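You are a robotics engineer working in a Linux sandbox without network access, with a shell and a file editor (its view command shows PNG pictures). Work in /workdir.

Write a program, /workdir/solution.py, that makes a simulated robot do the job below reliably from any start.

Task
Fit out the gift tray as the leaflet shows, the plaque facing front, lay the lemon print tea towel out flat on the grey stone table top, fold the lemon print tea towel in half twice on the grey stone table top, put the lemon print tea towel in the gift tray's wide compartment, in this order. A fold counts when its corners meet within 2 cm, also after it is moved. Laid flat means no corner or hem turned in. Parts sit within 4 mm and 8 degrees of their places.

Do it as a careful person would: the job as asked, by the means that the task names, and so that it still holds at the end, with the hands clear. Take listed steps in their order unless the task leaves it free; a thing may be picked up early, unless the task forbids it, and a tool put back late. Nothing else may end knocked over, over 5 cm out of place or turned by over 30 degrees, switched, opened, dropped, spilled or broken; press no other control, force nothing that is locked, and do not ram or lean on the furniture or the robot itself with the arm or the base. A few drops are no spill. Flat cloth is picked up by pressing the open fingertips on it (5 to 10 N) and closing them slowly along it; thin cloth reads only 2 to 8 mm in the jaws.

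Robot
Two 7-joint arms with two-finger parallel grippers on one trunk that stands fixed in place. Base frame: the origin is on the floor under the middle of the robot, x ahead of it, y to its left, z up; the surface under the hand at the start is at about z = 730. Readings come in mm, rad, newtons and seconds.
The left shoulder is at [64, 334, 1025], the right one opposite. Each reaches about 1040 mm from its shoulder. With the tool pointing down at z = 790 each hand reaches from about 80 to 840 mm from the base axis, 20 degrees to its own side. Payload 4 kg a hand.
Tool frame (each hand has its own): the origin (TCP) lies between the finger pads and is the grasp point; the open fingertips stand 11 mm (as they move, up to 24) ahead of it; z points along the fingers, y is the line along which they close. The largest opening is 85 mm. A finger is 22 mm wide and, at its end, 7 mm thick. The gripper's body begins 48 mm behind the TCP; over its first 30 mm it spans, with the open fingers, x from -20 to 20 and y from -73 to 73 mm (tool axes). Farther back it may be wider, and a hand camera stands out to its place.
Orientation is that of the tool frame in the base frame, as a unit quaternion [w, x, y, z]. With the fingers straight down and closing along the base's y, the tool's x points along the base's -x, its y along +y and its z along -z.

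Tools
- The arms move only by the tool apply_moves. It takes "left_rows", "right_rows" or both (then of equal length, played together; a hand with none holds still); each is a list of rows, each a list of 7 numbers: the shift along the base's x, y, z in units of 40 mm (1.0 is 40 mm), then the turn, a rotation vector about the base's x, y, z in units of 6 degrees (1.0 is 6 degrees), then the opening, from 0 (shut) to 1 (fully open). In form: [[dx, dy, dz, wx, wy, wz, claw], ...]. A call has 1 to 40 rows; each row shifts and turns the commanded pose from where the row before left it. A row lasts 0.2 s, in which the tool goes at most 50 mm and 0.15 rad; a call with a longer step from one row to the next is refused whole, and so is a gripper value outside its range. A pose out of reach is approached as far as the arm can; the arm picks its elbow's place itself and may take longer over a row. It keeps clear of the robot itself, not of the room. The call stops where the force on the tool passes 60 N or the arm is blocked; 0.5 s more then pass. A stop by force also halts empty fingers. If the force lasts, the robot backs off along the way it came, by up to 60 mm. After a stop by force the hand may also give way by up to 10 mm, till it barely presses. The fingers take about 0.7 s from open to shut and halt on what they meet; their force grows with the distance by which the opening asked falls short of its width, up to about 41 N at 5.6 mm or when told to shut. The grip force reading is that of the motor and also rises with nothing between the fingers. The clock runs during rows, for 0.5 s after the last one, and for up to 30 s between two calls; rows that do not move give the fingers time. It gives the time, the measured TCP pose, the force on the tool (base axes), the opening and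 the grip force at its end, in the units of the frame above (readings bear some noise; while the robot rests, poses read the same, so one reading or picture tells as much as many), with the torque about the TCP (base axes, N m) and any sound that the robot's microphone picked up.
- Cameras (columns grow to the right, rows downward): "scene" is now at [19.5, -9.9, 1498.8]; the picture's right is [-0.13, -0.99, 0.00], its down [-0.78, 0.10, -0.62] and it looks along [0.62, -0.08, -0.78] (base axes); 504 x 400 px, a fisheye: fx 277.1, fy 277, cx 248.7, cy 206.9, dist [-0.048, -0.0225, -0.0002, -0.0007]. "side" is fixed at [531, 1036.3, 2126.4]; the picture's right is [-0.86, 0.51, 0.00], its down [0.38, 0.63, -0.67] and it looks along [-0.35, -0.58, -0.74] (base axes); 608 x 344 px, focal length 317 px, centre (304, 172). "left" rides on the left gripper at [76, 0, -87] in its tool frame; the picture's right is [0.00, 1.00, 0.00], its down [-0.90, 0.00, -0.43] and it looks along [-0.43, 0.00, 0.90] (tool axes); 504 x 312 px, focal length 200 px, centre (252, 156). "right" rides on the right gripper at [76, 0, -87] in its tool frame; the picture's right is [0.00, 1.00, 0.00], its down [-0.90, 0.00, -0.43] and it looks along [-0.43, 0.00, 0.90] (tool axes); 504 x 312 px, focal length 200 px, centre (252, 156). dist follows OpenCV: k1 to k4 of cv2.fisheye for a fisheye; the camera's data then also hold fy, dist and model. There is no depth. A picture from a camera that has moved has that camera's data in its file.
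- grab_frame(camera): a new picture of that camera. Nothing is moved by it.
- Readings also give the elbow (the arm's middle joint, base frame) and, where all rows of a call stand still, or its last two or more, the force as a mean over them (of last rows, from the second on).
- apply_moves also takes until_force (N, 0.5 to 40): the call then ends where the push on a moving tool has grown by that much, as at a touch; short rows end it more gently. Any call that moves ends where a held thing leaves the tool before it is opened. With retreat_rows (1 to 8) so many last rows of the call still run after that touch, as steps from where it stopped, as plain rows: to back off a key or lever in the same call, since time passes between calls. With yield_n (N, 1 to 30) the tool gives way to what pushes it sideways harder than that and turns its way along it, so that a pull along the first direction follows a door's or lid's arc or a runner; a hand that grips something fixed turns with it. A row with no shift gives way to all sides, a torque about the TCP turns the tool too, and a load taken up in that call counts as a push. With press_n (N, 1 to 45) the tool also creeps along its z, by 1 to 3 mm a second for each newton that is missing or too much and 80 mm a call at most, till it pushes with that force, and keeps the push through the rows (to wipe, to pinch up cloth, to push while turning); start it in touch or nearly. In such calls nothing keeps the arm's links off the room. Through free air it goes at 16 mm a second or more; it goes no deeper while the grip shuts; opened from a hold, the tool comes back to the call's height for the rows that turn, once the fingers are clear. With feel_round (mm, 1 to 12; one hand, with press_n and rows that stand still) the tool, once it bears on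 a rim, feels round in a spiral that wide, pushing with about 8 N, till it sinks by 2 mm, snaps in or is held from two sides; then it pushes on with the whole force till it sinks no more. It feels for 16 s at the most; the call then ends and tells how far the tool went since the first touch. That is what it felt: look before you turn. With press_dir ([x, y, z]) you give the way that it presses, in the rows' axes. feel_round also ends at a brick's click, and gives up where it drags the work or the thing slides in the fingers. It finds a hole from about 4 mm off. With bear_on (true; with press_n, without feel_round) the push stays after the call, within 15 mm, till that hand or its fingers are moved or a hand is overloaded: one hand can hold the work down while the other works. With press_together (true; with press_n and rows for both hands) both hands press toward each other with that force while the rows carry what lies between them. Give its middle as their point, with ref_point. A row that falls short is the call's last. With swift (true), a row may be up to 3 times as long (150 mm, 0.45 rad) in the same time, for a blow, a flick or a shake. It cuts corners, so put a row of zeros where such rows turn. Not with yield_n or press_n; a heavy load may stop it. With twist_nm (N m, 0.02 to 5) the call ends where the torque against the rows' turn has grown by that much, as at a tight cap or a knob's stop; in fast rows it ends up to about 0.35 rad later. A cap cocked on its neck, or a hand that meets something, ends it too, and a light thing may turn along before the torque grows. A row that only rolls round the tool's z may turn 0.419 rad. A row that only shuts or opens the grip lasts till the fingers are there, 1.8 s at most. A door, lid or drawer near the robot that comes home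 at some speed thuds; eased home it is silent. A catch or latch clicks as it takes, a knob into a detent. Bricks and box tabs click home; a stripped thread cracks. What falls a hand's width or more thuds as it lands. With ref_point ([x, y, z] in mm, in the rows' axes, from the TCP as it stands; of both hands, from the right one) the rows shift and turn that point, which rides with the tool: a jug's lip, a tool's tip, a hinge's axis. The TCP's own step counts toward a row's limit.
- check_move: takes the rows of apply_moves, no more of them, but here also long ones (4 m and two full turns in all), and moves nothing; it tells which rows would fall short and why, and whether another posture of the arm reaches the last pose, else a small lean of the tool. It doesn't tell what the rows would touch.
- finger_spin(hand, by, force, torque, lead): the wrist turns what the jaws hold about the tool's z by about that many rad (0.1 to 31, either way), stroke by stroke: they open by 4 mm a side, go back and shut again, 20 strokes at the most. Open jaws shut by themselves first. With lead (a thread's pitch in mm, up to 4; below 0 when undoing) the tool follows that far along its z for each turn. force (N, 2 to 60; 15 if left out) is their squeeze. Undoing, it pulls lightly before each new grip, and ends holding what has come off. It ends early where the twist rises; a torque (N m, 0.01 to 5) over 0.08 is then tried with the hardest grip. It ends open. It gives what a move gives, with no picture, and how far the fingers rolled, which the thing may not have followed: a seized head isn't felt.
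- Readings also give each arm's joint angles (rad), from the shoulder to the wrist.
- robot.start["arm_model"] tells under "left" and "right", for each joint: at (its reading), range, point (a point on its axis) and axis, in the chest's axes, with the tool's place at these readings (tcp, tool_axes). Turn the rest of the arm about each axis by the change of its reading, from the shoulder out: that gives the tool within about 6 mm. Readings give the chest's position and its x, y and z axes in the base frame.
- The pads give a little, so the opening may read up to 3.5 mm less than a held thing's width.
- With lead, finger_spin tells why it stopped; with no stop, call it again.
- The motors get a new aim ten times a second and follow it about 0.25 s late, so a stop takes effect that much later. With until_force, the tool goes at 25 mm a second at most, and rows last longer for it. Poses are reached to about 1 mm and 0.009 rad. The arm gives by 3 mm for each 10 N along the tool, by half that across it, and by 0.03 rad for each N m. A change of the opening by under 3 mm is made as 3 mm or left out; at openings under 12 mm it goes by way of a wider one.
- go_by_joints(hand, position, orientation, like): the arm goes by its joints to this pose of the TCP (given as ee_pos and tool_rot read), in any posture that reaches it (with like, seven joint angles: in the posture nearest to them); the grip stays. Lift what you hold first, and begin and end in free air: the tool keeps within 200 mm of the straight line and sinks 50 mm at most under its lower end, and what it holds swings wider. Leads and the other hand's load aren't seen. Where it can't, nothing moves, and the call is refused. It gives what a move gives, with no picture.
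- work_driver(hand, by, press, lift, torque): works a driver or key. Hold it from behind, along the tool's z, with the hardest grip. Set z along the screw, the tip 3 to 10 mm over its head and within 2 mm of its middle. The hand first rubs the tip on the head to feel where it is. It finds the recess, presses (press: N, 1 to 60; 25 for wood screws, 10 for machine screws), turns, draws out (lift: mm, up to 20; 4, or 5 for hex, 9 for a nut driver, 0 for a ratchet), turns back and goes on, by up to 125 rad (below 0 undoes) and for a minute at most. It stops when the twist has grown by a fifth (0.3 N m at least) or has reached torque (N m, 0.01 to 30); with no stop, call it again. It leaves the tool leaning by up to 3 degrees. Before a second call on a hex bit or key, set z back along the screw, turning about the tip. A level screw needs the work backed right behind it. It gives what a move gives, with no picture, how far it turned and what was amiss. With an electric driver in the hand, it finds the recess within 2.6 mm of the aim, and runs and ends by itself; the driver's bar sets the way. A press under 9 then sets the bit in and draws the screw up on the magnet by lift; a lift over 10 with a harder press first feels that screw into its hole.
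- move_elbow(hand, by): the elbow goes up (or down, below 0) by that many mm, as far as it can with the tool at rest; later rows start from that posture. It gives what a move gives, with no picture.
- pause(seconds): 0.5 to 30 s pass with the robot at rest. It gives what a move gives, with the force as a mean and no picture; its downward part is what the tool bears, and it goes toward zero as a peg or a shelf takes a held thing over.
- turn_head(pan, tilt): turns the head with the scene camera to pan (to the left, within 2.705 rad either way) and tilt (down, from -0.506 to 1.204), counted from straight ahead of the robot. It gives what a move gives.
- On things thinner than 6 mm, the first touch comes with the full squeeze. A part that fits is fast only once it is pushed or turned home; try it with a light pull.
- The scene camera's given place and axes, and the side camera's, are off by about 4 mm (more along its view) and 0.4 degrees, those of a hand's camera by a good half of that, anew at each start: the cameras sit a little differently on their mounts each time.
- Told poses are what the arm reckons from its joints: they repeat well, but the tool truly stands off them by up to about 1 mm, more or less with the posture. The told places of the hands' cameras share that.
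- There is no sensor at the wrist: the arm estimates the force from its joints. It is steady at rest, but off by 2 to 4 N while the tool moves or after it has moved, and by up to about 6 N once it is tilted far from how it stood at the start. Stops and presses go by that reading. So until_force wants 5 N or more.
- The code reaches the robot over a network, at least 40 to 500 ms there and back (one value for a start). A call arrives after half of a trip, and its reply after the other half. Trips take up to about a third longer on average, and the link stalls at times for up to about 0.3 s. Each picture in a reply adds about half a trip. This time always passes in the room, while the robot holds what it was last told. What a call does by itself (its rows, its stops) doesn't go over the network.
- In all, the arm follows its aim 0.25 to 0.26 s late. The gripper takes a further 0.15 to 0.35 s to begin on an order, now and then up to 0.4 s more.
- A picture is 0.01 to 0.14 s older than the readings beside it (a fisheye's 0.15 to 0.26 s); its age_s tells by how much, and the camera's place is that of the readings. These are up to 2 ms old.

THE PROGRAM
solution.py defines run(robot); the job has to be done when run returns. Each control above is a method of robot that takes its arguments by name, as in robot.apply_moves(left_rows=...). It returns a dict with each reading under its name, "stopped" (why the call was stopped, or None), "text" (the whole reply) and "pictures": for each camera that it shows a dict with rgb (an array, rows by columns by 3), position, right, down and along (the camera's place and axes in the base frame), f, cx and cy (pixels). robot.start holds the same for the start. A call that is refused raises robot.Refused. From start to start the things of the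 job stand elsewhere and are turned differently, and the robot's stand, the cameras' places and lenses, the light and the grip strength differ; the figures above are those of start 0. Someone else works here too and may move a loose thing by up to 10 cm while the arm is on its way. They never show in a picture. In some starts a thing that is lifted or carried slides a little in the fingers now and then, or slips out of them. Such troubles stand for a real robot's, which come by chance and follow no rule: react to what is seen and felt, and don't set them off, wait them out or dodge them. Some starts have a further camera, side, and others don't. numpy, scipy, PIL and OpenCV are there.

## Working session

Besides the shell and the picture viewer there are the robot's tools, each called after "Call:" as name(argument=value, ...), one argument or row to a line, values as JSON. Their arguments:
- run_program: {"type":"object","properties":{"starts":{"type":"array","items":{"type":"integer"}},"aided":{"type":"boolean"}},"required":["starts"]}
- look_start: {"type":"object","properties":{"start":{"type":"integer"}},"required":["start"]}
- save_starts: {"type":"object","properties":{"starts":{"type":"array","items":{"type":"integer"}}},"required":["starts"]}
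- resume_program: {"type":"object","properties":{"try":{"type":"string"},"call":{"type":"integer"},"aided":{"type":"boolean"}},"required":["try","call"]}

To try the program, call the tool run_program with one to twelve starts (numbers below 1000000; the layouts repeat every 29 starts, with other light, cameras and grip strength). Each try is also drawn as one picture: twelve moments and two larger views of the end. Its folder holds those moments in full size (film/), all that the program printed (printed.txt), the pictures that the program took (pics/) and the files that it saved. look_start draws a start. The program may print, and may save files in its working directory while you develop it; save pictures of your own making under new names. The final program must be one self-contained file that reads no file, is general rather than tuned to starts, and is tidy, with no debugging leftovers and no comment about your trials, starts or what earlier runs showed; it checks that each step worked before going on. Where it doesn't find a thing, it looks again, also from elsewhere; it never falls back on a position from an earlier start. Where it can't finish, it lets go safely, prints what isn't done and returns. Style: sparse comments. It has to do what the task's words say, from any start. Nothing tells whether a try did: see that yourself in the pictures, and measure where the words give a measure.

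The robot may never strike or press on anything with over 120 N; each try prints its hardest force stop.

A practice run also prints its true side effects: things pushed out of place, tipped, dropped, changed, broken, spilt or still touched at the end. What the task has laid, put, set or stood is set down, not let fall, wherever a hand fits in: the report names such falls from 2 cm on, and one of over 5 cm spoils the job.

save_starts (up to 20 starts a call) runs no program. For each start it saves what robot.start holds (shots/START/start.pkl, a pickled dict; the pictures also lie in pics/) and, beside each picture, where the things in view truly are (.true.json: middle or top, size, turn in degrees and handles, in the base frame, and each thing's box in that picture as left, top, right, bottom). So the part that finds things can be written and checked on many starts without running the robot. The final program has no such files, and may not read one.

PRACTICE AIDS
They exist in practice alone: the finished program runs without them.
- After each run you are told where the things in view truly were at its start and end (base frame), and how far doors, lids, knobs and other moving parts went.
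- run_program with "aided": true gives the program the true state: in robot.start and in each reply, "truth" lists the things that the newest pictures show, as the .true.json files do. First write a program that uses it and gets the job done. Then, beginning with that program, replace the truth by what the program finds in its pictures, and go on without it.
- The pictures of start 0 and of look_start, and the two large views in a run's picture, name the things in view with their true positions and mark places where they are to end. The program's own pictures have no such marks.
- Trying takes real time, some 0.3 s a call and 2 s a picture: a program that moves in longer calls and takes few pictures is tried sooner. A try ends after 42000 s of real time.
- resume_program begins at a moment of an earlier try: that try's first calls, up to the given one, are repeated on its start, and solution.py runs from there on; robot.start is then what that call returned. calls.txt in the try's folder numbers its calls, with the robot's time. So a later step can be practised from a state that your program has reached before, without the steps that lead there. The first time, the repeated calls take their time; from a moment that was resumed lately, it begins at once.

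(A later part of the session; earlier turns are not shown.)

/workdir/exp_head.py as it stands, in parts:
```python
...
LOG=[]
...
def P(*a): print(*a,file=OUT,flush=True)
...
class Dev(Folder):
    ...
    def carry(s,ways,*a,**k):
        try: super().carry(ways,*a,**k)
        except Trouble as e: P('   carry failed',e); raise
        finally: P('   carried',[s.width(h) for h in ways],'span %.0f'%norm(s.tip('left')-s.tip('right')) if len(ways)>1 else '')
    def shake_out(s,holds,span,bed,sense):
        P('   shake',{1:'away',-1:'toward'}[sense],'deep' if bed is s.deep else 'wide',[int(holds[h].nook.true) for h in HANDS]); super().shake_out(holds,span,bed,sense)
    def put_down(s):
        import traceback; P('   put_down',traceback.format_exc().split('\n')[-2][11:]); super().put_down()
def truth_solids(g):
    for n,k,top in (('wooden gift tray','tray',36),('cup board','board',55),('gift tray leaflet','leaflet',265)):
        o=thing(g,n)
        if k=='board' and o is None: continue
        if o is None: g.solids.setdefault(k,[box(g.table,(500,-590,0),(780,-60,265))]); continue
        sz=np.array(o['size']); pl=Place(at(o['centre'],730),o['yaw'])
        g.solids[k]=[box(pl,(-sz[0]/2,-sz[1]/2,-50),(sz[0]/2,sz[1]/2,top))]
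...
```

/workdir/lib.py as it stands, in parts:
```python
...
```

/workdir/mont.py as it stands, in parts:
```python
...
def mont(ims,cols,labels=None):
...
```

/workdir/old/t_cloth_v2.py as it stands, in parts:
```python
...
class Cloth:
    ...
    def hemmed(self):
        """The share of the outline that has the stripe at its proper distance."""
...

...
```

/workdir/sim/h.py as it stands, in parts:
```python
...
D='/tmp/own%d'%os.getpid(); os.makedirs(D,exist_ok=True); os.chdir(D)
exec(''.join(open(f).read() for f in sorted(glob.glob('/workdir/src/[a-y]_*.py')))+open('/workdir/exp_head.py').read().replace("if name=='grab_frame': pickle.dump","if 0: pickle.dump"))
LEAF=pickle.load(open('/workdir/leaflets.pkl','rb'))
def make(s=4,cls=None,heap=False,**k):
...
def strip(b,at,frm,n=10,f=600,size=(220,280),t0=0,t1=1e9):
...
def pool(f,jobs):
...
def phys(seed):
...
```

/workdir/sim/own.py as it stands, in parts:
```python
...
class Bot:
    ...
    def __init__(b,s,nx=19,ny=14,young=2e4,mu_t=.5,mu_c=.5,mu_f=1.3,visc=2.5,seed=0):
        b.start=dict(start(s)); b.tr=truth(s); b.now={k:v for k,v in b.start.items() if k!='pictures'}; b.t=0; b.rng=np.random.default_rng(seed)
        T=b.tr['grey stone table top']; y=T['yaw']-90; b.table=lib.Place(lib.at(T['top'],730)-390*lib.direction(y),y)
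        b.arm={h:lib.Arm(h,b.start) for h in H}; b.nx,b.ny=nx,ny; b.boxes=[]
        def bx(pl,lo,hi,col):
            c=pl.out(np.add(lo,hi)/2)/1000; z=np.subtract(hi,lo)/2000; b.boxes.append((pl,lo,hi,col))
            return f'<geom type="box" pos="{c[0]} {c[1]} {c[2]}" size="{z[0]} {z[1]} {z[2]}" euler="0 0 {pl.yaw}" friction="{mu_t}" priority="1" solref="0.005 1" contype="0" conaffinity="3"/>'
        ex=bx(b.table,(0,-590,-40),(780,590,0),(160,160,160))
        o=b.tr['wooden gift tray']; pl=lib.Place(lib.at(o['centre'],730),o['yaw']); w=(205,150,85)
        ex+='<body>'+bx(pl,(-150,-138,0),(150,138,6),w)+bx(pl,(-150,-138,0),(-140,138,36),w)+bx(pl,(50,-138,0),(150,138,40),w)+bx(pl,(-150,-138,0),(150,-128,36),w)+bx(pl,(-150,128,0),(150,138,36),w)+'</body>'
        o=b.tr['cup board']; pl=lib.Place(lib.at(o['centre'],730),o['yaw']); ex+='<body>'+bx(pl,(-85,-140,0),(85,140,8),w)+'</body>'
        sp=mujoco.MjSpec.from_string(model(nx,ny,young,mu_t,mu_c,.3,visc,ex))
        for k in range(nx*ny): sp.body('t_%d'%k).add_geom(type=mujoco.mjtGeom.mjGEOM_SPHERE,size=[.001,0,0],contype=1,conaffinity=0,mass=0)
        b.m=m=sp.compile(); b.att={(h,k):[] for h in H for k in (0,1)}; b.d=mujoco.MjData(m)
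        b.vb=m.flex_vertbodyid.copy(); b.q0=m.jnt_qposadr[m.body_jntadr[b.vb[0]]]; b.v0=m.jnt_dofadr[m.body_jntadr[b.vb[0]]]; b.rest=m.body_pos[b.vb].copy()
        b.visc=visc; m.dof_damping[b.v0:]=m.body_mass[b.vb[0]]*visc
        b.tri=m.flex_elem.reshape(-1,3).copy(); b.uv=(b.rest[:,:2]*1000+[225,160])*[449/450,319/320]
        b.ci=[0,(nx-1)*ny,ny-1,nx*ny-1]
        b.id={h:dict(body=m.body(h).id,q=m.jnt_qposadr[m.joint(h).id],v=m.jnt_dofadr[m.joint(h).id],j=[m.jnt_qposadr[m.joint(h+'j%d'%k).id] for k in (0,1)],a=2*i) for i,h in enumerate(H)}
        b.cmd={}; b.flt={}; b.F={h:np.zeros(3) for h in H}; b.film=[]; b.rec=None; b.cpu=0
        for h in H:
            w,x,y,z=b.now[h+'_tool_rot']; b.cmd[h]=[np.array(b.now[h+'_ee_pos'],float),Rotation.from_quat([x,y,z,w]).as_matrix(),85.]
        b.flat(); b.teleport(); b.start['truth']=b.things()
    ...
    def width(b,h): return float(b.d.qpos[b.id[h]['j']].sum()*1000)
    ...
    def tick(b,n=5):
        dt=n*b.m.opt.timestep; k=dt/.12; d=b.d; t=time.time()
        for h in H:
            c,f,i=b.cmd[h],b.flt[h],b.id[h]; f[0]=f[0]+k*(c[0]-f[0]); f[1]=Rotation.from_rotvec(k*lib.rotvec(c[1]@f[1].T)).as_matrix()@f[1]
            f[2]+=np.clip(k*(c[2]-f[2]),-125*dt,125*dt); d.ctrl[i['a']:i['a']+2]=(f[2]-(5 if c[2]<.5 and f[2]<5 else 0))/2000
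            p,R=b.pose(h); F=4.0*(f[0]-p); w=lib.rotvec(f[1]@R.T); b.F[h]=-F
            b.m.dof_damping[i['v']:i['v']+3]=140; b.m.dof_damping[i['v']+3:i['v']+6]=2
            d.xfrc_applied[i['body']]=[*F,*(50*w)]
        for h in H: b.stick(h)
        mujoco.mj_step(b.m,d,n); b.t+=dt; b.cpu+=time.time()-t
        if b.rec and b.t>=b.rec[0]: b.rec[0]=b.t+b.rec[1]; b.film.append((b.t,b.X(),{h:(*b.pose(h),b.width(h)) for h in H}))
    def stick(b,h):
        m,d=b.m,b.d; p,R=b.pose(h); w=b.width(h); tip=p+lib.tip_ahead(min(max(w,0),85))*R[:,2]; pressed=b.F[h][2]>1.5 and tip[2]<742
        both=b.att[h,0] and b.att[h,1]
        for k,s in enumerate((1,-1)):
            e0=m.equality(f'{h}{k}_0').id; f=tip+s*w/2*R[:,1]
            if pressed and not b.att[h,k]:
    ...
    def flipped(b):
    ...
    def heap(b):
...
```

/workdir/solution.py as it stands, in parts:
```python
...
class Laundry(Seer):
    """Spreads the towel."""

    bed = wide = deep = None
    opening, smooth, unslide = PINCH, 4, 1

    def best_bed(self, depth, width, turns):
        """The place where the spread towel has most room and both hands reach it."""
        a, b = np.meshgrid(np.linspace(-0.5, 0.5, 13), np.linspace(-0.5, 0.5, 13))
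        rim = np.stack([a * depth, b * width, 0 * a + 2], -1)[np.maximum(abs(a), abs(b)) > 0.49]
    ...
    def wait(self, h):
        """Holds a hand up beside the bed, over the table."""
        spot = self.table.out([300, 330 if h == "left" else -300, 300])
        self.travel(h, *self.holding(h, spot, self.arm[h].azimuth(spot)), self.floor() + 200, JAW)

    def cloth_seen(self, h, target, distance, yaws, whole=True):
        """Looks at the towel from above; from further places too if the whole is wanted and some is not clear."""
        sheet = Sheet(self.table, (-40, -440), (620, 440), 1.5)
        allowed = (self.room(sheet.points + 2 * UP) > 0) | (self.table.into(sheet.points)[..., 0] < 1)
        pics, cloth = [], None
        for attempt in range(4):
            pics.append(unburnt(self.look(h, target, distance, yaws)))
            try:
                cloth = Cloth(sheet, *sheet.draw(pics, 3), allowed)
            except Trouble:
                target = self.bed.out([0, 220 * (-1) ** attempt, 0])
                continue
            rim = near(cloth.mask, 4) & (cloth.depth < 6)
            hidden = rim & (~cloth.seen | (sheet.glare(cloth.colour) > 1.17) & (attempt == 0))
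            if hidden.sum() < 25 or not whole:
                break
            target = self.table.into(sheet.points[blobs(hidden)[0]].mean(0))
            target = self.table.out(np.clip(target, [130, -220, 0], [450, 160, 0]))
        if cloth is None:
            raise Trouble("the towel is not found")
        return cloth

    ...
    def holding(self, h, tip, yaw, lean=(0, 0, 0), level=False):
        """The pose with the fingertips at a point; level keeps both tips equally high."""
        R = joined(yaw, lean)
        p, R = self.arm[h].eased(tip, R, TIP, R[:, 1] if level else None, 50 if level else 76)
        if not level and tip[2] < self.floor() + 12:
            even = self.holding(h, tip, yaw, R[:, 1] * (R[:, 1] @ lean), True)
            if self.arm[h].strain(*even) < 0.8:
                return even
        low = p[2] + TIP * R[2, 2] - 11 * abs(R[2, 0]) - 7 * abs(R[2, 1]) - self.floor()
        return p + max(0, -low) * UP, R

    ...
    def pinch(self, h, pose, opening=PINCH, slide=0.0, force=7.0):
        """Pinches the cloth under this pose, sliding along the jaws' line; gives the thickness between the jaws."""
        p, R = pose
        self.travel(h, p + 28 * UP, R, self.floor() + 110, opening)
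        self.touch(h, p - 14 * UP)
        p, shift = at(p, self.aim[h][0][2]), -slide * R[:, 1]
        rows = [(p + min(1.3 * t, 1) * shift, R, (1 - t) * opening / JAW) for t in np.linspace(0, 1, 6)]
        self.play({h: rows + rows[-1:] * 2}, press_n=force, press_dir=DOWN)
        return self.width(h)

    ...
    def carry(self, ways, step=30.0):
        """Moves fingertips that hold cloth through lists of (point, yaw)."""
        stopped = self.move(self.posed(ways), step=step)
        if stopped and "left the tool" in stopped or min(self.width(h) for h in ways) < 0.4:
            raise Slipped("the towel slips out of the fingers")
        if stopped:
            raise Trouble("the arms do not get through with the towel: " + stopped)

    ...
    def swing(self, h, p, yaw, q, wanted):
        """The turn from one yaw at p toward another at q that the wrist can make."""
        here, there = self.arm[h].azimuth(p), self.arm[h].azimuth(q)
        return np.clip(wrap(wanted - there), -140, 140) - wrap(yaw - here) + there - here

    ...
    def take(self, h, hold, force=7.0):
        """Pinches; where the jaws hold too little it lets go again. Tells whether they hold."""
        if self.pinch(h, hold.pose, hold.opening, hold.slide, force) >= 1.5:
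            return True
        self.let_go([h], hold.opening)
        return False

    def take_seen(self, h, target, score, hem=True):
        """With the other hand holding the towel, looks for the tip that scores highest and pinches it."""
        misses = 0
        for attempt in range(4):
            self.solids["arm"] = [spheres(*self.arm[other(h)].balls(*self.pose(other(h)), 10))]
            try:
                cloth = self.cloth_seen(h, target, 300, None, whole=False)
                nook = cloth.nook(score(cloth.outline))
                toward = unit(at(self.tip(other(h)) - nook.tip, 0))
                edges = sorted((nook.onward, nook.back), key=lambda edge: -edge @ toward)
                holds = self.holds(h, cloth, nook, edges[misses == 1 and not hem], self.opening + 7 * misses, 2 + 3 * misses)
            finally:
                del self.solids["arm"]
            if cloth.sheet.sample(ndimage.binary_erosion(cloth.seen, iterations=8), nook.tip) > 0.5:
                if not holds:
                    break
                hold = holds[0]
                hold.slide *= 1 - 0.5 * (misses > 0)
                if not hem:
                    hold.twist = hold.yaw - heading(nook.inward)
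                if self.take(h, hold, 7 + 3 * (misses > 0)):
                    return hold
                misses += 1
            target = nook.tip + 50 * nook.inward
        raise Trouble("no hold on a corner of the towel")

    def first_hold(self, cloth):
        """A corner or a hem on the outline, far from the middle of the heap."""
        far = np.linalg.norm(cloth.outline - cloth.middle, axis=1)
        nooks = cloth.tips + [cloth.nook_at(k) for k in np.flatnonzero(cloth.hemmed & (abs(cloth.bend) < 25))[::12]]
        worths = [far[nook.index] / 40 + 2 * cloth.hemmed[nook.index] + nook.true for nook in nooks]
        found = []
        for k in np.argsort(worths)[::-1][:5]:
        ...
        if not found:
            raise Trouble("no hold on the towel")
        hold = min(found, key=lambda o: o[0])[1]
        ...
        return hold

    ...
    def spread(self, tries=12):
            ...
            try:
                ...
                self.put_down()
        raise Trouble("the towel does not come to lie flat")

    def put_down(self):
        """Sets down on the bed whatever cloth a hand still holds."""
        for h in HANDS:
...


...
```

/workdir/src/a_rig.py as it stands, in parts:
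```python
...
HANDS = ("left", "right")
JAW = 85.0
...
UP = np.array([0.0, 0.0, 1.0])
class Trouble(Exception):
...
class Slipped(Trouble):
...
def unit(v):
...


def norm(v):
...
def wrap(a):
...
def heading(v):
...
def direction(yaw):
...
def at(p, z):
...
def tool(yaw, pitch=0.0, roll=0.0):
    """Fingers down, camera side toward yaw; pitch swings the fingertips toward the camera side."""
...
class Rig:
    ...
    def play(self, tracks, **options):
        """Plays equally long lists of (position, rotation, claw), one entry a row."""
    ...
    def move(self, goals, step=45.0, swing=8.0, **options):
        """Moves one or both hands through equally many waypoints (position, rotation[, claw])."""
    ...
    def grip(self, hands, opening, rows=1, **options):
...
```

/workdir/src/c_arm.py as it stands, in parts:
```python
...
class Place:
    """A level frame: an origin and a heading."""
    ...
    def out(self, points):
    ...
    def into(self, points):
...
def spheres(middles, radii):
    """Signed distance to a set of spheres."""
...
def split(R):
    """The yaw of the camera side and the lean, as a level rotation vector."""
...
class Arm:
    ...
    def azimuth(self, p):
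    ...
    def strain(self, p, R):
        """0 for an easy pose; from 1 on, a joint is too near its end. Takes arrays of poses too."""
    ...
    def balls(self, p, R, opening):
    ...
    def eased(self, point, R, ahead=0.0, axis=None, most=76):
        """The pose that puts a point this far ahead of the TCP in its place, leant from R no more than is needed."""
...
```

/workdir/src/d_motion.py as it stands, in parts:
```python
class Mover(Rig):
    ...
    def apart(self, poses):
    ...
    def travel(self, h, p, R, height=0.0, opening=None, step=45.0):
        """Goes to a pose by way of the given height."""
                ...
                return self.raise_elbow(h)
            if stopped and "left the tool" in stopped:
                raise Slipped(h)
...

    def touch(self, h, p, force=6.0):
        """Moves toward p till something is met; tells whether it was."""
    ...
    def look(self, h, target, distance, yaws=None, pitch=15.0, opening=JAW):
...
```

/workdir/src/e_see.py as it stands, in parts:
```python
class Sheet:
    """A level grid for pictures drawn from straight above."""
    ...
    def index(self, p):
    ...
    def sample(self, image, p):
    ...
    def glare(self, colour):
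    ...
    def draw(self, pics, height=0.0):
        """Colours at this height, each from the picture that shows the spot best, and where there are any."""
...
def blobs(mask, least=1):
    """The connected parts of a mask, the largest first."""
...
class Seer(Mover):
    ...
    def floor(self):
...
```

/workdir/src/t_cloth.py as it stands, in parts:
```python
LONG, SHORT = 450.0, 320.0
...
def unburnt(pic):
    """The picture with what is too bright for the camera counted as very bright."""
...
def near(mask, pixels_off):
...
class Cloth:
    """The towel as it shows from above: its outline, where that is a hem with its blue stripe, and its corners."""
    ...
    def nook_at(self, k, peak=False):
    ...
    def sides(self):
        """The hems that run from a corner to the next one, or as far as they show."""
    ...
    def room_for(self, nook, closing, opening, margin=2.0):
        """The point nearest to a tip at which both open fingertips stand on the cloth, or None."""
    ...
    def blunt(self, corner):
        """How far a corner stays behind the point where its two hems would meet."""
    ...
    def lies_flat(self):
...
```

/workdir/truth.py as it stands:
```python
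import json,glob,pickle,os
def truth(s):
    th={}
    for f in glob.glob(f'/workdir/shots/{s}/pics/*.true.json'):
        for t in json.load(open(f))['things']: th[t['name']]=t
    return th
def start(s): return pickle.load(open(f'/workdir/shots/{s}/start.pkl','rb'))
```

View /workdir/v/a.png

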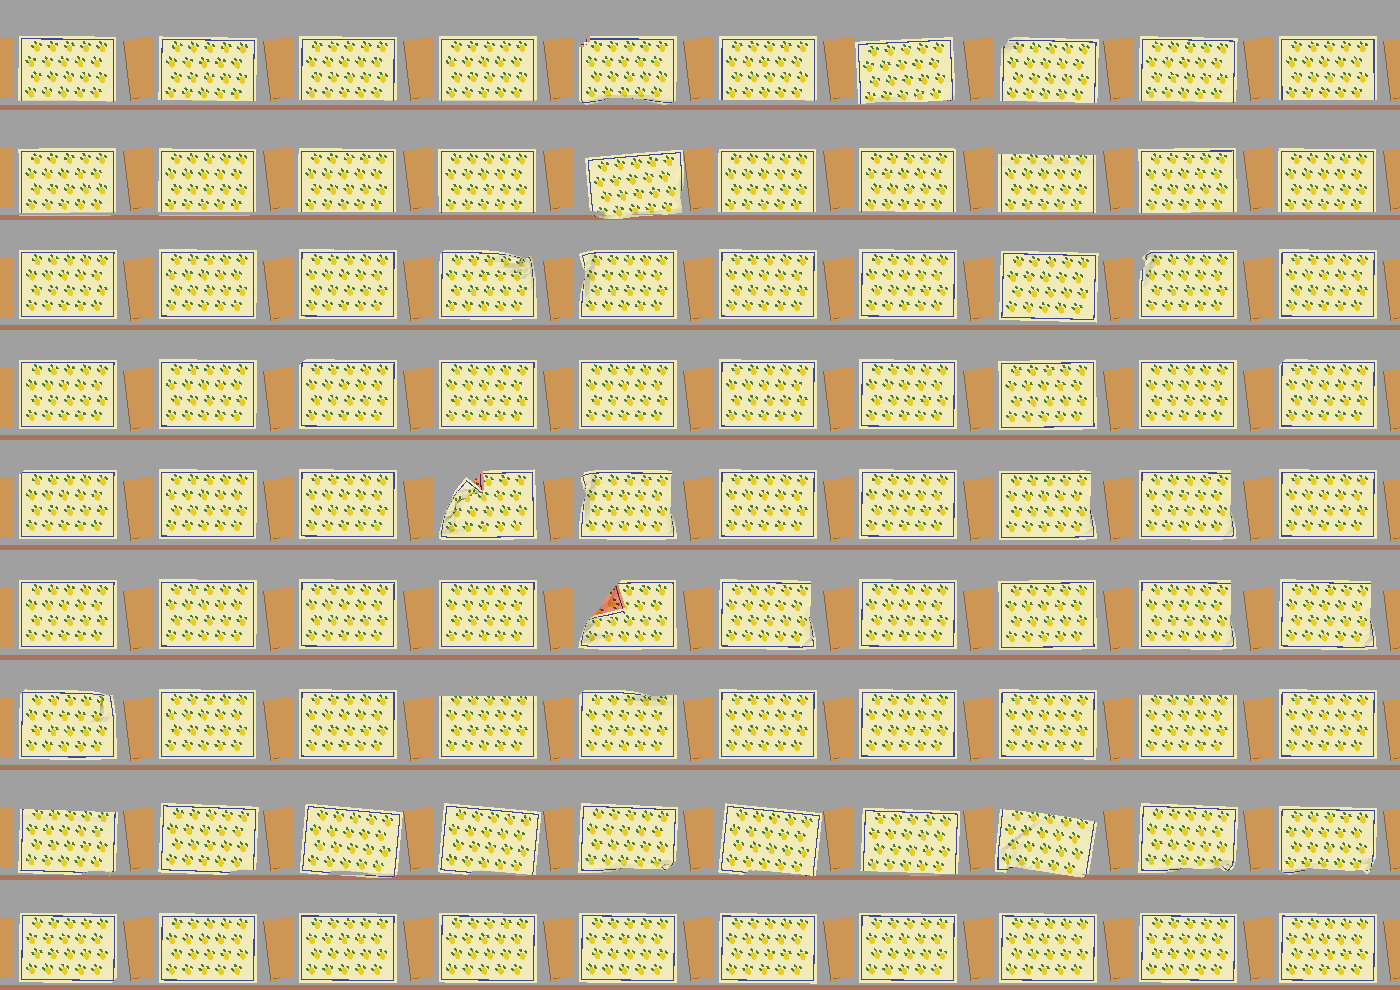

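```bash
cd /workdir && cp src/u_towel.py old/u_towel_v3.py && cp src/v_fold.py old/v_fold_v3.py && cat > src/u_towel.py <<'E'


TIP = 23.0
PINCH = 46.0
SKEW = 26.0
DOWN = [0, 0, -1]
SIDE = {"left": 1, "right": -1}


def other(h):
    return HANDS[h == "left"]


class Hold:
    """A way to pinch the towel at a tip: the inner finger stays, the outer one draws the tip toward it."""

    def __init__(self, nook, way, cost, pose, yaw, point, opening):
        self.nook, self.cost, self.pose, self.yaw, self.opening = nook, cost, pose, yaw, opening
        closing = direction(yaw + 90)
        self.slide = opening / 2 * np.clip(2 * closing @ nook.inward, -1, 1)
        self.grasp = point + self.slide * closing
        self.inset = (self.grasp - nook.tip) @ way
        self.quarter = -90 if closing @ nook.inward > 0 else 90


class Clother(Seer):
    """Pinches, carries and lays down cloth."""

    bed = None
    opening, smooth, unslide = PINCH, 4, 1

    def choose_bed(self):
        """The strip of table where the spread towel has most room, also to be drawn along, and both hands reach it."""
        a, b = np.meshgrid(np.arange(-260, 261, 10.0), np.linspace(-LONG / 2, LONG / 2, 13), indexing="ij")
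        best = (-np.inf,)
        for yaw in self.table.yaw + np.arange(-24, 25, 4):
            for v in np.arange(-120, 121, 8.0):
                place = Place(self.table.out([240, v, 0]), yaw)
                room = self.room(place.out(np.stack([a, b, 0 * a + 2], -1))).min(1)
                worst = ndimage.minimum_filter1d(room, int(SHORT / 10) + 3, mode="constant", cval=-99)
                k = int(np.argmax(np.minimum(worst, 25) - abs(a[:, 0]) / 40))
                free = ndimage.label(room > min(worst[k], 8) - 4)[0]
                first, last = np.clip(a[free == free[k], 0][[0, -1]], -240, 215)
                far = place.out([last, LONG / 2, 0]) - self.arm["left"].shoulder
                score = min(worst[k], 22) + (last - first) / 7 - abs(yaw - self.table.yaw) / 10 - abs(v) / 100
                score -= max(norm(far[:2]) - 780, 0) ** 2 / 3000
                best = max(best, (score, Place(place.out([(first + last) / 2, 0, 0]), yaw), (last - first) / 2), key=lambda o: o[0])
        self.bed, self.run_out = best[1:]

    def wait(self, h):
        """Holds a hand up beside the bed, over the table."""
        spot = self.table.out([300, 330 if h == "left" else -300, 300])
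        self.travel(h, *self.holding(h, spot, self.arm[h].azimuth(spot)), self.floor() + 200, JAW)

    def cloth_seen(self, h, target, distance, yaws, whole=True):
        """Looks at the towel from above; from further places too if the whole is wanted and some is not clear."""
        sheet = Sheet(self.table, (-40, -440), (620, 440), 1.5)
        allowed = (self.room(sheet.points + 2 * UP) > 0) | (self.table.into(sheet.points)[..., 0] < 1)
        pics, cloth = [], None
        for attempt in range(4):
            pics.append(unburnt(self.look(h, target, distance, yaws)))
            try:
                cloth = Cloth(sheet, *sheet.draw(pics, 3), allowed)
            except Trouble:
                target = self.bed.out([0, 220 * (-1) ** attempt, 0])
                continue
            rim = near(cloth.mask, 4) & (cloth.depth < 6)
            hidden = rim & (~cloth.seen | (sheet.glare(cloth.colour) > 1.17) & (attempt == 0))
            if hidden.sum() < 25 or not whole:
                break
            target = self.table.into(sheet.points[blobs(hidden)[0]].mean(0))
            target = self.table.out(np.clip(target, [130, -220, 0], [450, 160, 0]))
        if cloth is None:
            raise Trouble("the towel is not found")
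        return cloth

    def survey(self, target=None, distance=440.0):
        self.wait("left")
        return self.cloth_seen("right", self.bed.origin if target is None else target, distance, self.bed.yaw + np.array([0, -15, 15]))

    def holding(self, h, tip, yaw, level=False):
        """The pose with the fingertips at a point; level keeps both tips equally high."""
        R = tool(yaw)
        p, R = self.arm[h].eased(tip, R, TIP, R[:, 1] if level else None, 50 if level else 76)
        if not level and tip[2] < self.floor() + 12:
            even = self.holding(h, tip, yaw, True)
            if self.arm[h].strain(*even) < 0.8 and even[1][2, 0] > -0.5:
                return even
        low = p[2] + TIP * R[2, 2] - 11 * abs(R[2, 0]) - 7 * abs(R[2, 1]) - self.floor()
        return p + max(0, -low) * UP, R

    def tip(self, h):
        p, R = self.aim[h]
        return p + TIP * R[:, 2]

    def yaw(self, h):
        return split(self.aim[h][1])[0]

    def pinch_cost(self, h, tip, yaw, opening=PINCH):
        p, R = self.holding(h, at(tip, self.floor()), yaw, level=True)
        if R[2, 0] < -0.5:
            return np.inf, (p, R)
        return self.cost(h, p, R, opening, room=15) + 3 * (1 + R[2, 2]), (p, R)

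    def pinch(self, h, pose, opening=PINCH, slide=0.0, force=7.0):
        """Pinches the cloth under this pose, sliding along the jaws' line; gives the thickness between the jaws."""
        p, R = pose
        self.travel(h, p + 28 * UP, R, self.floor() + 130, opening)
        self.touch(h, p - 14 * UP)
        p, shift = at(p, self.aim[h][0][2]), -slide * R[:, 1]
        rows = [(p + min(1.3 * t, 1) * shift, R, (1 - t) * opening / JAW) for t in np.linspace(0, 1, 6)]
        self.play({h: rows + rows[-1:] * 2}, press_n=force, press_dir=DOWN)
        return self.width(h)

    def let_go(self, hands, opening=PINCH, slides=None):
        """Opens at the table and lifts clear; with slides, it strokes the pinched ridges out as it opens."""
        even = [h for h in hands if slides and self.smooth and abs(self.aim[h][1][2, 1]) < 0.05]
        if even:
            rows = {h: [(self.aim[h][0] + slid * self.unslide * slides[h] * self.aim[h][1][:, 1], self.aim[h][1], t * opening / JAW)
                        for t, slid in zip((0, 0, 0, 0.33, 0.67, 1, 1, 1), (0, 0, 0, 0, 0.2, 0.5, 0.8, 1))] for h in even}
            self.play(rows, press_n=self.smooth, press_dir=DOWN)
        if len(even) < len(hands):
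            self.grip([h for h in hands if h not in even], opening, rows=2)
        self.move({h: [(self.aim[h][0] + rise * UP, None) for rise in (15, 90)] for h in hands}, step=25)

    def posed(self, ways):
        return {h: [self.holding(h, *stop) for stop in way] for h, way in ways.items()}

    def carry(self, ways, step=30.0, **options):
        """Moves fingertips that hold cloth through lists of (point, yaw)."""
        stopped = self.move(self.posed(ways), step=step, **options)
        if stopped and "left the tool" in stopped or min(self.width(h) for h in ways) < 0.4:
            raise Slipped("the towel slips out of the fingers")
        if stopped and not options:
            raise Trouble("the arms do not get through with the towel: " + stopped)
        return stopped

    def way_cost(self, ways):
        poses = self.posed(ways)
        cost = max(self.cost(h, p, R, 10, room=15) + 1 + R[2, 2] for h in ways for p, R in poses[h])
        if len(ways) > 1 and cost < np.inf:
            gap = min(self.apart(dict(zip(ways, pair))) for pair in zip(*poses.values()))
            cost += np.inf if gap < 25 else max(0, 1 - gap / 60)
        return cost

    def swing(self, h, p, yaw, q, wanted):
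        """The turn from one yaw at p toward another at q that the wrist can make."""
        here, there = self.arm[h].azimuth(p), self.arm[h].azimuth(q)
        return np.clip(wrap(wanted - there), -140, 140) - wrap(yaw - here) + there - here

    def drape(self, start, end, hang):
        """(ahead, height) for fingertips that draw what hangs under them over the table till it lies."""
        drag = max(end - start - hang, 10)
        return [(start + 5, hang + 22), (start + 0.8 * drag + 8, hang - 22), (end - 0.5 * hang, 0.48 * hang),
                (end - 40, 32), (end - 12, 14), (end, 5)]

    def put_down(self):
        """Sets down on the bed whatever cloth a hand still holds."""
        for h in HANDS:
            self.aim[h] = self.pose(h)
        holding = [h for h in HANDS if 0.4 < self.width(h) < 20]
        for h in HANDS:
            if h not in holding:
                self.wait(h)
        if holding:
            span = min(norm(self.tip("left") - self.tip("right")), 300) if len(holding) > 1 else 160
            spots = {h: self.bed.out([-30, SIDE[h] * span / 2, 30]) for h in holding}
            self.move(self.posed({h: [(at(spot, z), self.arm[h].azimuth(spot)) for z in (max(self.tip(h)[2], spot[2] + 150), spot[2])]
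                                  for h, spot in spots.items()}), step=30)
            self.let_go(holding)


class Spreader(Clother):
    """Spreads the towel."""

    def holds(self, h, cloth, nook, way, opening=None, margin=2.0):
        """The ways for a hand to pinch at a tip, the best first; the jaws close between this hem's way and the diagonal."""
        opening, found = opening or self.opening, []
        inward = np.sign(np.cross(way, nook.inward)[2])
        for off in (0, -13, 13, -26, 26, 45, 64, -45, -64, 90):
            closing = heading(way) + inward * (SKEW + off)
            point = cloth.room_for(nook, direction(closing), opening, margin)
            for yaw in (closing + 90, closing - 90) if point is not None else ():
                cost, pose = self.pinch_cost(h, point, yaw, opening)
                hold = Hold(nook, way, cost + abs(off) / 30 + norm(point - nook.tip) / 40, pose, yaw, point, opening)
                first = wrap(yaw - self.arm[h].azimuth(point))
                hold.cost += (first / 140) ** 4 + 1.5 * (hold.quarter * SIDE[h] < 0)
                found.append(hold)
        return sorted((hold for hold in found if hold.cost < np.inf), key=lambda hold: hold.cost)

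    def take(self, h, hold, force=7.0):
        """Pinches; where the jaws hold too little it lets go again. Tells whether they hold."""
        if self.pinch(h, hold.pose, hold.opening, hold.slide, force) >= 1.5:
            return True
        self.let_go([h], hold.opening)
        return False

    def take_seen(self, h, target, score):
        """Looks for the tip that scores highest and pinches it, while the other hand may hold the towel."""
        misses = 0
        for attempt in range(4):
            self.solids["arm"] = [spheres(*self.arm[other(h)].balls(*self.pose(other(h)), 10))]
            try:
                cloth = self.cloth_seen(h, target, 320, None, whole=False)
                nook = cloth.nook(score(cloth.outline))
                hem = max((nook.onward, nook.back), key=lambda way: way @ (self.tip(other(h)) - nook.tip))
                holds = self.holds(h, cloth, nook, hem, self.opening + 7 * misses, 2 + 3 * misses)
            finally:
                del self.solids["arm"]
            if cloth.sheet.sample(ndimage.binary_erosion(cloth.seen, iterations=8), nook.tip) > 0.5:
                if not holds:
                    break
                if self.take(h, holds[0], 7 + 3 * (misses > 0)):
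                    return holds[0]
                misses += 1
            target = nook.tip + 30 * nook.inward
        raise Trouble("no hold on a corner of the towel")

    def first_hold(self, cloth):
        """A corner if one shows, else a point of the outline far from the middle of the heap."""
        far = np.linalg.norm(cloth.outline - cloth.middle, axis=1)
        nooks = cloth.tips + [cloth.nook_at(k) for k in np.flatnonzero(abs(cloth.bend) < 25)[::12]]
        worths = [far[nook.index] / 60 + 2 * cloth.hemmed[nook.index] + 4 * nook.true for nook in nooks]
        found = [(hold.cost - worths[k], hold) for k in np.argsort(worths)[::-1][:6] for way in (nooks[k].onward, nooks[k].back)
                 for hold in self.holds("right", cloth, nooks[k], way, *(() if nooks[k].true else (56, 5)))[:1]]
        if not found:
            raise Trouble("no hold on the towel")
        return min(found, key=lambda o: o[0])[1]

    def trail(self, hold, height):
        """Hangs the towel from the right hand and draws it to the right; gives the way to its lowest point."""
        a, b = self.bed.out([-60, 195, 0]), self.bed.out([50, -205, 0])
        p, yaw = self.tip("right"), hold.yaw
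        swing = self.swing("right", p, yaw, b, heading(a - b) + hold.quarter)
        way = [(p, 260, 0), *[(a, 570, 0.5)] * 5, (a, 520, 0.5), (a + 0.3 * (b - a), 450, 0.6), (b, height, 1)]
        self.carry({"right": [(at(q, self.floor() + z), yaw + t * swing) for q, z, t in way]}, 36)
        return unit(a - b)

    def abreast(self, sense, span, path, holds):
        """The ways of both hands along a path over the bed, away from the robot (sense 1) or toward it."""
        ways = {}
        for h, hold in holds.items():
            points = [self.bed.out([sense * ahead, SIDE[h] * span / 2, height]) for ahead, height in path]
            wanted = self.bed.yaw - SIDE[h] * (90 + sense * SKEW) + hold.quarter
            middle = self.arm[h].azimuth(self.bed.out([0, SIDE[h] * span / 2, 0]))
            turned = [middle + wrap(wanted - middle) - self.arm[h].azimuth(p) for p in points]
            ways[h] = [(p, self.arm[h].azimuth(p) + np.clip(t, -135, 135)) for p, t in zip(points, turned)]
        return ways

    def rising(self, starts, tops):
        """The ways from the pinches up to the hang; the hands never come farther apart than at either end."""
        ways = {}
        for h in HANDS:
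            (p, yaw), (q, wanted) = starts[h], tops[h][0]
            swing = self.swing(h, p, yaw, q, wanted)
            ways[h] = [(at(p + t * (q - p), p[2] + rise * (q[2] - p[2])), yaw + t * swing)
                       for t, rise in ((0, 0.15), (0.3, 0.5), (0.65, 0.75), (0.92, 0.87), (0.98, 0.94), (1, 1))]
        return ways

    def lay(self, holds, length, hang, sense, end):
        """Lifts the towel by both holds, draws it taut between them and lays it down."""
        whole = length - sum(hold.inset for hold in holds.values())
        span, top = min(norm(at(self.tip("left") - self.tip("right"), 0)), whole), [(10 - self.run_out, hang + 50)]
        self.carry(self.rising({h: (self.tip(h), self.yaw(h)) for h in HANDS}, self.abreast(sense, span, top, holds)))
        if self.carry(self.abreast(sense, whole + 4, top * 3, holds), 10, until_force=7):
            span = norm(self.tip("left") - self.tip("right")) - 5
        else:
            span = whole + 2
        self.carry(self.abreast(sense, span, self.drape(top[0][0], end, hang), holds))

    def open_up(self, cloth):
        """From a heap. The lowest point of the hanging towel is a corner, and hung from that, the opposite one is.
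        Laid down by those two, the towel shows the others."""
        hold = self.first_hold(cloth)
        if not self.take("right", hold):
            return
        if not hold.nook.true:
            way = self.trail(hold, 170)
            self.carry({"right": [(at(self.tip("right"), self.floor() + 45), self.yaw("right"))]})
            self.let_go(["right"], 60)
            hold = self.take_seen("right", self.bed.out([-10, 30, 0]), lambda rim: rim @ way)
        way = self.trail(hold, 220)
        holds = {"left": self.take_seen("left", self.bed.out([-35, 90, 0]), lambda rim: rim @ way), "right": hold}
        for hold in holds.values():
            hold.inset = (hold.grasp - hold.nook.tip) @ hold.nook.inward
        end = self.run_out - 50
        self.lay(holds, np.hypot(LONG, SHORT), 255, -1, end)
        self.let_go(["right"])
        holds["left"].inset *= 0.8
        holds["right"] = self.take_seen("right", self.bed.out([230 - end, -80, 0]), lambda rim: self.bed.into(rim) @ [1, -0.5, 0])
        self.shake_out(holds, 1)

    def shake_out(self, holds, sense):
        self.lay(holds, LONG, SHORT - 25, sense, max(self.run_out - 50, SHORT / 2 - 25))
        self.let_go(HANDS, self.opening, {h: hold.slide for h, hold in holds.items()})

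    def plans(self, cloth):
        """The ways to hang the towel from a long hem and lay it down anew, the best first."""
        found = []
        for side in cloth.sides():
            line = unit(side.last.tip - side.first.tip) @ self.bed.R[:, 1]
            if abs(line) < 0.7 or side.length < SHORT + 40:
                continue
            sense = int(np.sign(line))
            ends = [(side.last, side.last.back), (side.first, side.first.onward)][::sense]
            options = [self.holds(h, cloth, *end) for h, end in zip(HANDS, ends)]
            if all(options):
                holds = {h: option[0] for h, option in zip(HANDS, options)}
                cost = sum(hold.cost for hold in holds.values()) / 4 - 6 * side.corners - min(side.length, LONG) / 30
                cost += sum(max(cloth.blunt(nook), 3) for nook, _ in ends if nook.true) / 3
                if self.apart({h: holds[h].pose for h in HANDS}) > 30:
                    found.append((cost, holds, sense))
        return sorted(found, key=lambda plan: plan[0])

    def lay_anew(self, holds, sense):
        if not self.take("right", holds["right"]):
            return
        if not self.take("left", holds["left"]):
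            nook = holds["left"].nook
            nearest = lambda rim: -rim @ nook.inward - np.linalg.norm(rim - nook.tip, axis=1) / 2
            holds["left"] = self.take_seen("left", nook.tip + 50 * nook.inward, nearest)
        self.shake_out(holds, sense)

    def spread(self, tries=12):
        for attempt in range(tries):
            cloth = self.survey()
            if cloth.lies_flat():
                return cloth
            try:
                plans = self.plans(cloth)
                if plans:
                    self.lay_anew(*plans[0][1:])
                else:
                    self.open_up(cloth)
            except Trouble:
                self.put_down()
        raise Trouble("the towel does not come to lie flat")
E
cat > src/v_fold.py <<'E'


class Folder(Spreader):
    pass
E
python - <<'E'
s=open('exp_head.py').read()
a=s.index("    def shake_out(s"); e=s.index("    def put_down(s)")
s=s[:a]+"""    def shake_out(s,holds,sense):
        P('   shake',{1:'away',-1:'toward'}[sense],[int(holds[h].nook.true) for h in HANDS]); super().shake_out(holds,sense)
"""+s[e:]
s=s.replace("try: super().carry(ways,*a,**k)","r=None\n        try: r=super().carry(ways,*a,**k); return r").replace("if len(ways)>1 else '')","if len(ways)>1 else '','taut' if r else '')")
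s=s.replace("        if k=='board' and o is None: continue\n","        if k=='board' and o is None: continue\n        if o is None and 'LEAF' in globals(): o=LEAF.get(getattr(g.robot,'s',-1))\n")
open('exp_head.py','w').write(s)
s=open('sim/own.py').read(); s=s.replace("b.start=dict(start(s));","b.s=s; b.start=dict(start(s));"); open('sim/own.py','w').write(s)
import pickle; L=pickle.load(open('leaflets.pkl','rb')); print(sorted(L),L[4])
E
cd sim && cat > b1.py <<'E'
from h import *
for s in range(29):
    t=time.time(); b,g=make(s); print(s,g.table.into(g.bed.origin)[:2].round(),round(g.bed.yaw-g.table.yaw),g.run_out,round(time.time()-t,1),end=' | ')
E
python b1.py
```

```text
[0, 1, 3, 4, 6, 7, 8, 10, 11, 12, 13, 14, 15, 16, 17, 18, 19, 21, 22, 24, 26, 27] {'name': 'gift tray leaflet', 'centre': [805.0, -650.0, 863.0], 'size': [420.0, 193.0, 265.0], 'yaw': -71.0, 'tilt': 0, 'foot_top_z': [730.0, 995.0], 'box': [0, 204, 108, 312]}Traceback (most recent call last):
  File "/workdir/sim/b1.py", line 3, in <module>
    t=time.time(); b,g=make(s); print(s,g.table.into(g.bed.origin)[:2].round(),round(g.bed.yaw-g.table.yaw),g.run_out,round(time.time()-t,1),end=' | ')
                       ~~~~^^^
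  File "/workdir/sim/h.py", line 10, in make
    g=setup(b,cls or Dev); g.choose_beds(); return b,g
                           ^^^^^^^^^^^^^
AttributeError: 'Dev' object has no attribute 'choose_beds'. Did you mean: 'choose_bed'?
```

```bash
cd /workdir/sim && sed -i 's/choose_beds/choose_bed/' h.py && export OMP_NUM_THREADS=1 OPENBLAS_NUM_THREADS=1 && python b1.py; cat > e3.py <<'E'
from h import *
import h as H_,traceback
def crop(im): return cv2.resize(im[::-1,::-1][90:,90:-90],None,fx=.5,fy=.5,interpolation=cv2.INTER_AREA)
def job(a):
    s,seed=a; H_.OUT=open('/tmp/o%d.txt'%seed,'w'); ims={}; LOG.clear()
    class X(Dev):
        def save(s): ims[s.n]=crop(s.im)
    b,g=make(s,X,heap=True,**phys(seed)); t=time.time(); ok=True
    try: g.spread(int(os.environ.get('N',5)))
    except Trouble as e: ok=False
    print(s,seed,ok,'flip',b.flipped(),'views',g.n,'t',round(b.t),'cpu',round(time.time()-t),[l.strip()[:70] for l in open('/tmp/o%d.txt'%seed) if 'put_down' in l],flush=True)
    return list(ims.values())[:9]+[0*ims[1]]*(9-len(ims))
L=sorted(LEAF); seeds=eval(sys.argv[1])
save(sum(pool(job,[(L[k%len(L)],k) for k in seeds]),[]),9)
E
time timeout 520 python -u e3.py 'range(6)'
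```

```text
0 [220. -32.] 0 220.0 0.2 | 1 [225. -24.] 0 225.0 0.2 | 2 [233.  23.] 4 222.5 0.2 | 3 [225.  -0.] 0 215.0 0.2 | 4 [205.   8.] 0 195.0 0.2 | 5 [238.  -8.] -8 217.5 0.2 | 6 [233.  16.] 0 222.5 0.2 | 7 [233.  -8.] 0 222.5 0.2 | 8 [233.   0.] 0 222.5 0.2 | 9 [247. -15.] 8 207.5 0.2 | 10 [233. -24.] 0 222.5 0.2 | 11 [233.  24.] 0 222.5 0.2 | 12 [230.  24.] 0 220.0 0.3 | 13 [238.  16.] 4 217.5 0.2 | 14 [232.   8.] 0 222.5 0.2 | 15 [228. -16.] 0 227.5 0.2 | 16 [232. -16.] 0 222.5 0.2 | 17 [230.   0.] 0 220.0 0.2 | 18 [233.   0.] 0 222.5 0.2 | 19 [232.  24.] 0 222.5 0.2 | 20 [238. -16.] 4 217.5 0.2 | 21 [238.  -8.] -4 217.5 0.2 | 22 [233.   8.] 0 222.5 0.2 | 23 [233. -16.] 0 222.5 0.2 | 24 [233.  -0.] 0 222.5 0.2 | 25 [238.   8.] 4 217.5 0.2 | 26 [232.  16.] 0 222.5 0.2 | 27 [233. -16.] 0 222.5 0.2 | 28 [233.  24.] 0 222.5 0.2 | 0 0 True flip 0 views 7 t 165 cpu 67 []
1 1 False flip 169 views 10 t 249 cpu 92 ['put_down the towel slips out of the fingers']
3 2 True flip 22 views 13 t 336 cpu 175 []
4 3 False flip 155 views 11 t 302 cpu 165 ['put_down the towel slips out of the fingers']
7 5 False flip 0 views 7 t 212 cpu 61 []
real	8m40.017s
user	0m0.424s
sys	0m0.075s
```

```bash
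cd /workdir/sim && pkill -f e3.py; python - <<'E'
s=open('e3.py').read()
s=s.replace("    return list(ims.values())[:9]+[0*ims[1]]*(9-len(ims))","    pickle.dump(list(ims.values()),open('/tmp/i%d.pkl'%seed,'wb'))")
s=s.replace("save(sum(pool(job,[(L[k%len(L)],k) for k in seeds]),[]),9)","pool(job,[(L[k%len(L)],k) for k in seeds])")
open('e3.py','w').write(s)
open('vi.py','w').write('''import sys,pickle,cv2
sys.path.insert(0,'/workdir')
from mont import mont
n=int(sys.argv[2]); ims=[];labs=[]
for k in eval(sys.argv[1]):
    try: a=pickle.load(open('/tmp/i%d.pkl'%k,'rb'))
    except Exception: continue
    a=a[int(sys.argv[3]) if len(sys.argv)>3 else 0:]
    ims+=a[:n]+[0*a[0]]*(n-len(a)); labs+=[str(k)]+['']*(n-1)
cv2.imwrite('/workdir/v/a.png',mont(ims,n,labs))
''')
E
export OMP_NUM_THREADS=1 OPENBLAS_NUM_THREADS=1; time N=2 timeout 560 python -u e3.py 'range(6)'; python vi.py 'range(6)' 8; cat /tmp/o1.txt | cut -c1-150
```

```text
1 1 False flip 0 views 4 t 105 cpu 33 []
0 0 False flip 0 views 6 t 155 cpu 69 []
3 2 False flip 72 views 6 t 162 cpu 87 []
4 3 False flip 72 views 6 t 151 cpu 60 []
7 5 False flip 4 views 4 t 95 cpu 29 []
6 4 False flip 153 views 8 t 193 cpu 198 []
S1r a=0.63 n=4 [130, 239, 73, 413] [3, 2, -5, 1] hem=0.93 c=5 t=16 r=2 [[180, -189, 1], [373, 127, 1], [57, 29, 1], [348, 193, 1]] 0.62 85.0 85.0
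   pinch right 2.9 lean 0 z 732 c=8
   carried [2.9]  
S2l a=0.39 n=1 c=12 t=37 r=11 [[294, -224, 234], [290, -18, 1], [153, -61, 45], [178, 157, 1]] 0.35 85.0 2.9
   pinch left 2.9 lean 0 z 732 c=15
   carried [2.9, 2.9] span 335 
   carried [2.9, 2.9] span 443 
   carried [2.9, 2.9] span 441 
S3r a=0.39 n=0 c=22 t=61 r=22 [[43, -282, 1], [244, 90, 1], [-2, -14, -125], [52, 212, 0]] 0.57 2.9 85.0
   pinch right 2.9 lean 0 z 732 c=25
   shake away [1, 0]
   carried [2.9, 2.9] span 196 
   carried [2.9, 2.9] span 360 
   carried [2.9, 2.9] span 358 
S4r a=0.98 n=3 c=35 t=96 r=34 [[18, -177, 1], [469, -183, 1], [23, 143, 1], [472, 137, 1]] 1.0 85.0 85.0
   pinch right 0.0 lean 10 z 759 c=38
real	5m23.517s
user	8m0.514s
sys	0m0.617s
```

View /workdir/v/a.png

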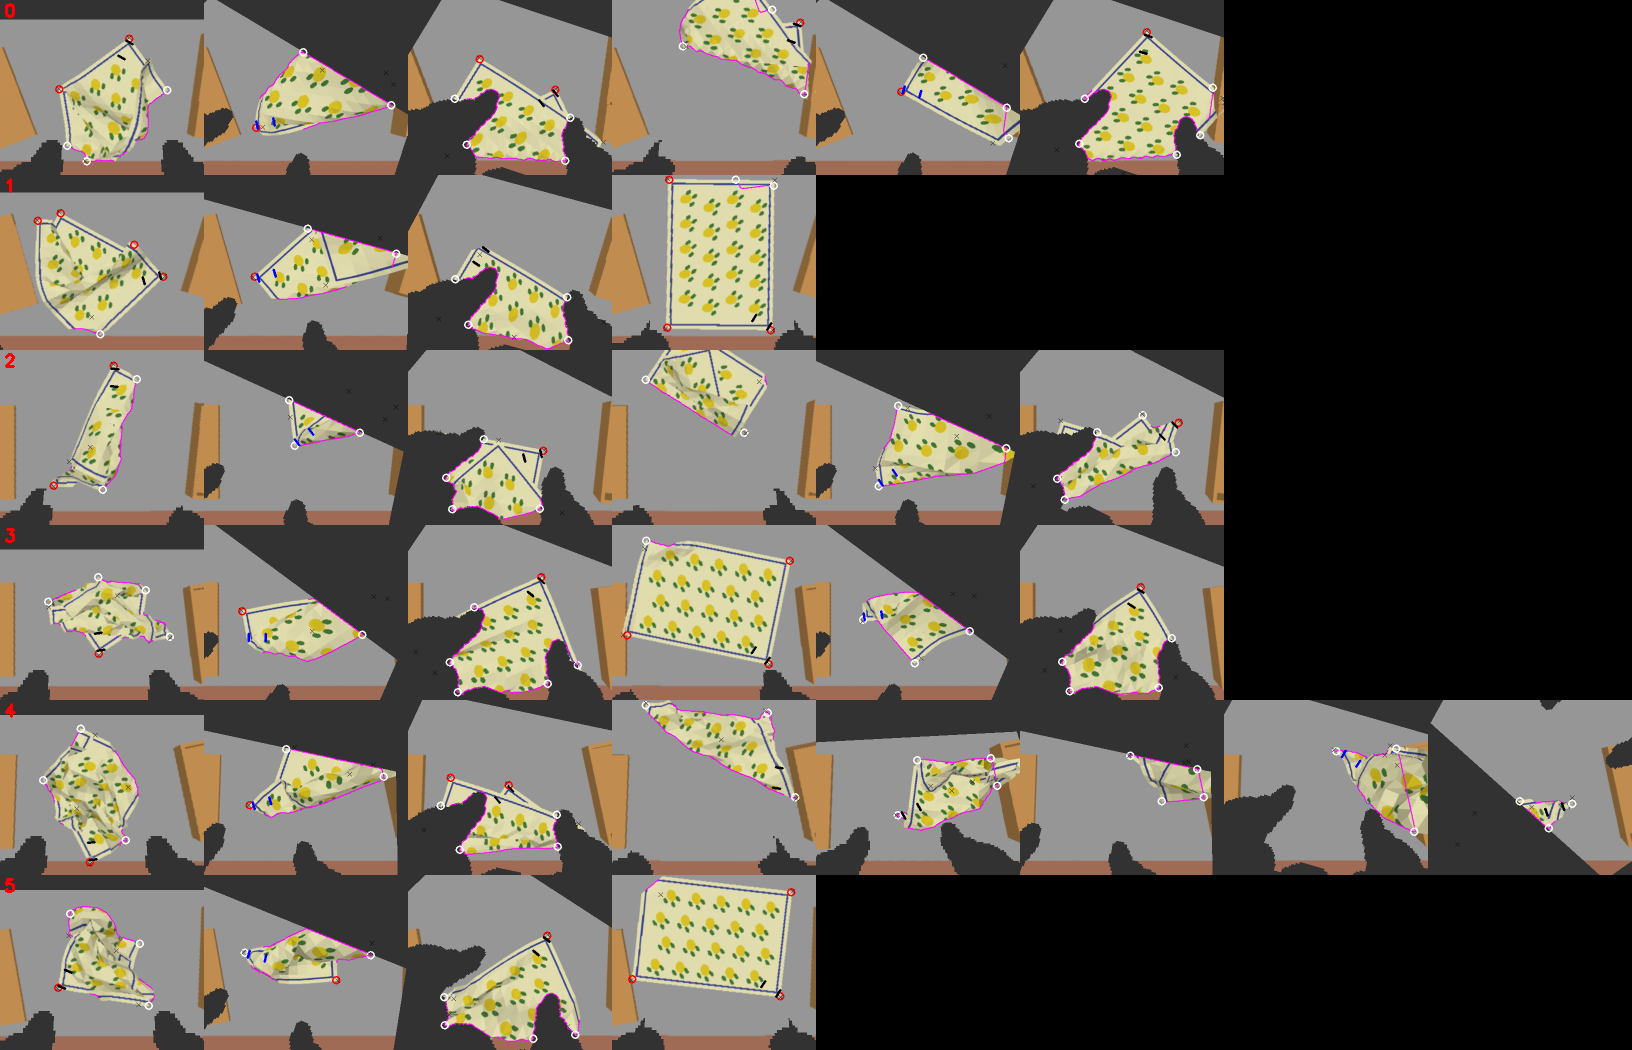

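```bash
cd /workdir/sim && python - <<'E'
s=open('own.py').read()
s=s.replace("""        for h in H: b.stick(h)
""","""        for h in H: b.stick(h)
        A,B=(b.att[h,0]+b.att[h,1] for h in H)
        if A and B:
            X=b.X(); over=(np.linalg.norm(X[A][:,None]-X[B],axis=-1)-1000*np.linalg.norm(b.rest[A][:,None]-b.rest[B],axis=-1)).max()-3; e=lib.unit(X[A].mean(0)-X[B].mean(0))
            if over>0:
                for h,s in zip(H,(-1,1)): d.xfrc_applied[b.id[h]['body'],:3]+=s*e*over*1.2
            if over>25: d.eq_active[m.equality('left0_0').id:][:16]=0; b.att['left',0]=[]; b.att['left',1]=[]
""")
open('own.py','w').write(s)
E
cat > a5.py <<'E'
from h import *
L=sorted(LEAF)
def job(seed):
    class X(Dev):
        def lay(s,*a): b.rec=[0,.1]; super().lay(*a); raise Trouble()
    b,g=make(L[seed],X,heap=True,**phys(seed)); print(phys(seed))
    try: g.open_up(g.survey())
    except Trouble: pass
    return strip(b,(230,0,150),(-400,-500,550),8,330,(200,230))
save(sum(pool(job,[1,5,3,2]),[]),8)
E
export OMP_NUM_THREADS=1 OPENBLAS_NUM_THREADS=1; time timeout 560 python -u a5.py
```

```text
{'nx': 17, 'ny': 12, 'young': 1050745.494573192, 'mu_t': 0.3570652105191492, 'mu_c': 0.4532292672850613, 'visc': 3.6020921807151494, 'seed': 1}
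{'nx': 17, 'ny': 12, 'young': 249877.55420742847, 'mu_t': 0.7687529190748716, 'mu_c': 0.5080062156022738, 'visc': 2.987962536137396, 'seed': 5}
{'nx': 16, 'ny': 12, 'young': 560932.2793529361, 'mu_t': 0.5107352019519261, 'mu_c': 0.7611867743875051, 'visc': 2.2905773734937522, 'seed': 2}
{'nx': 18, 'ny': 13, 'young': 332544.5198592276, 'mu_t': 0.46551761459846996, 'mu_c': 0.6220736299538683, 'visc': 3.0502163609557185, 'seed': 3}
real	0m45.644s
user	1m25.421s
sys	0m0.321s
```

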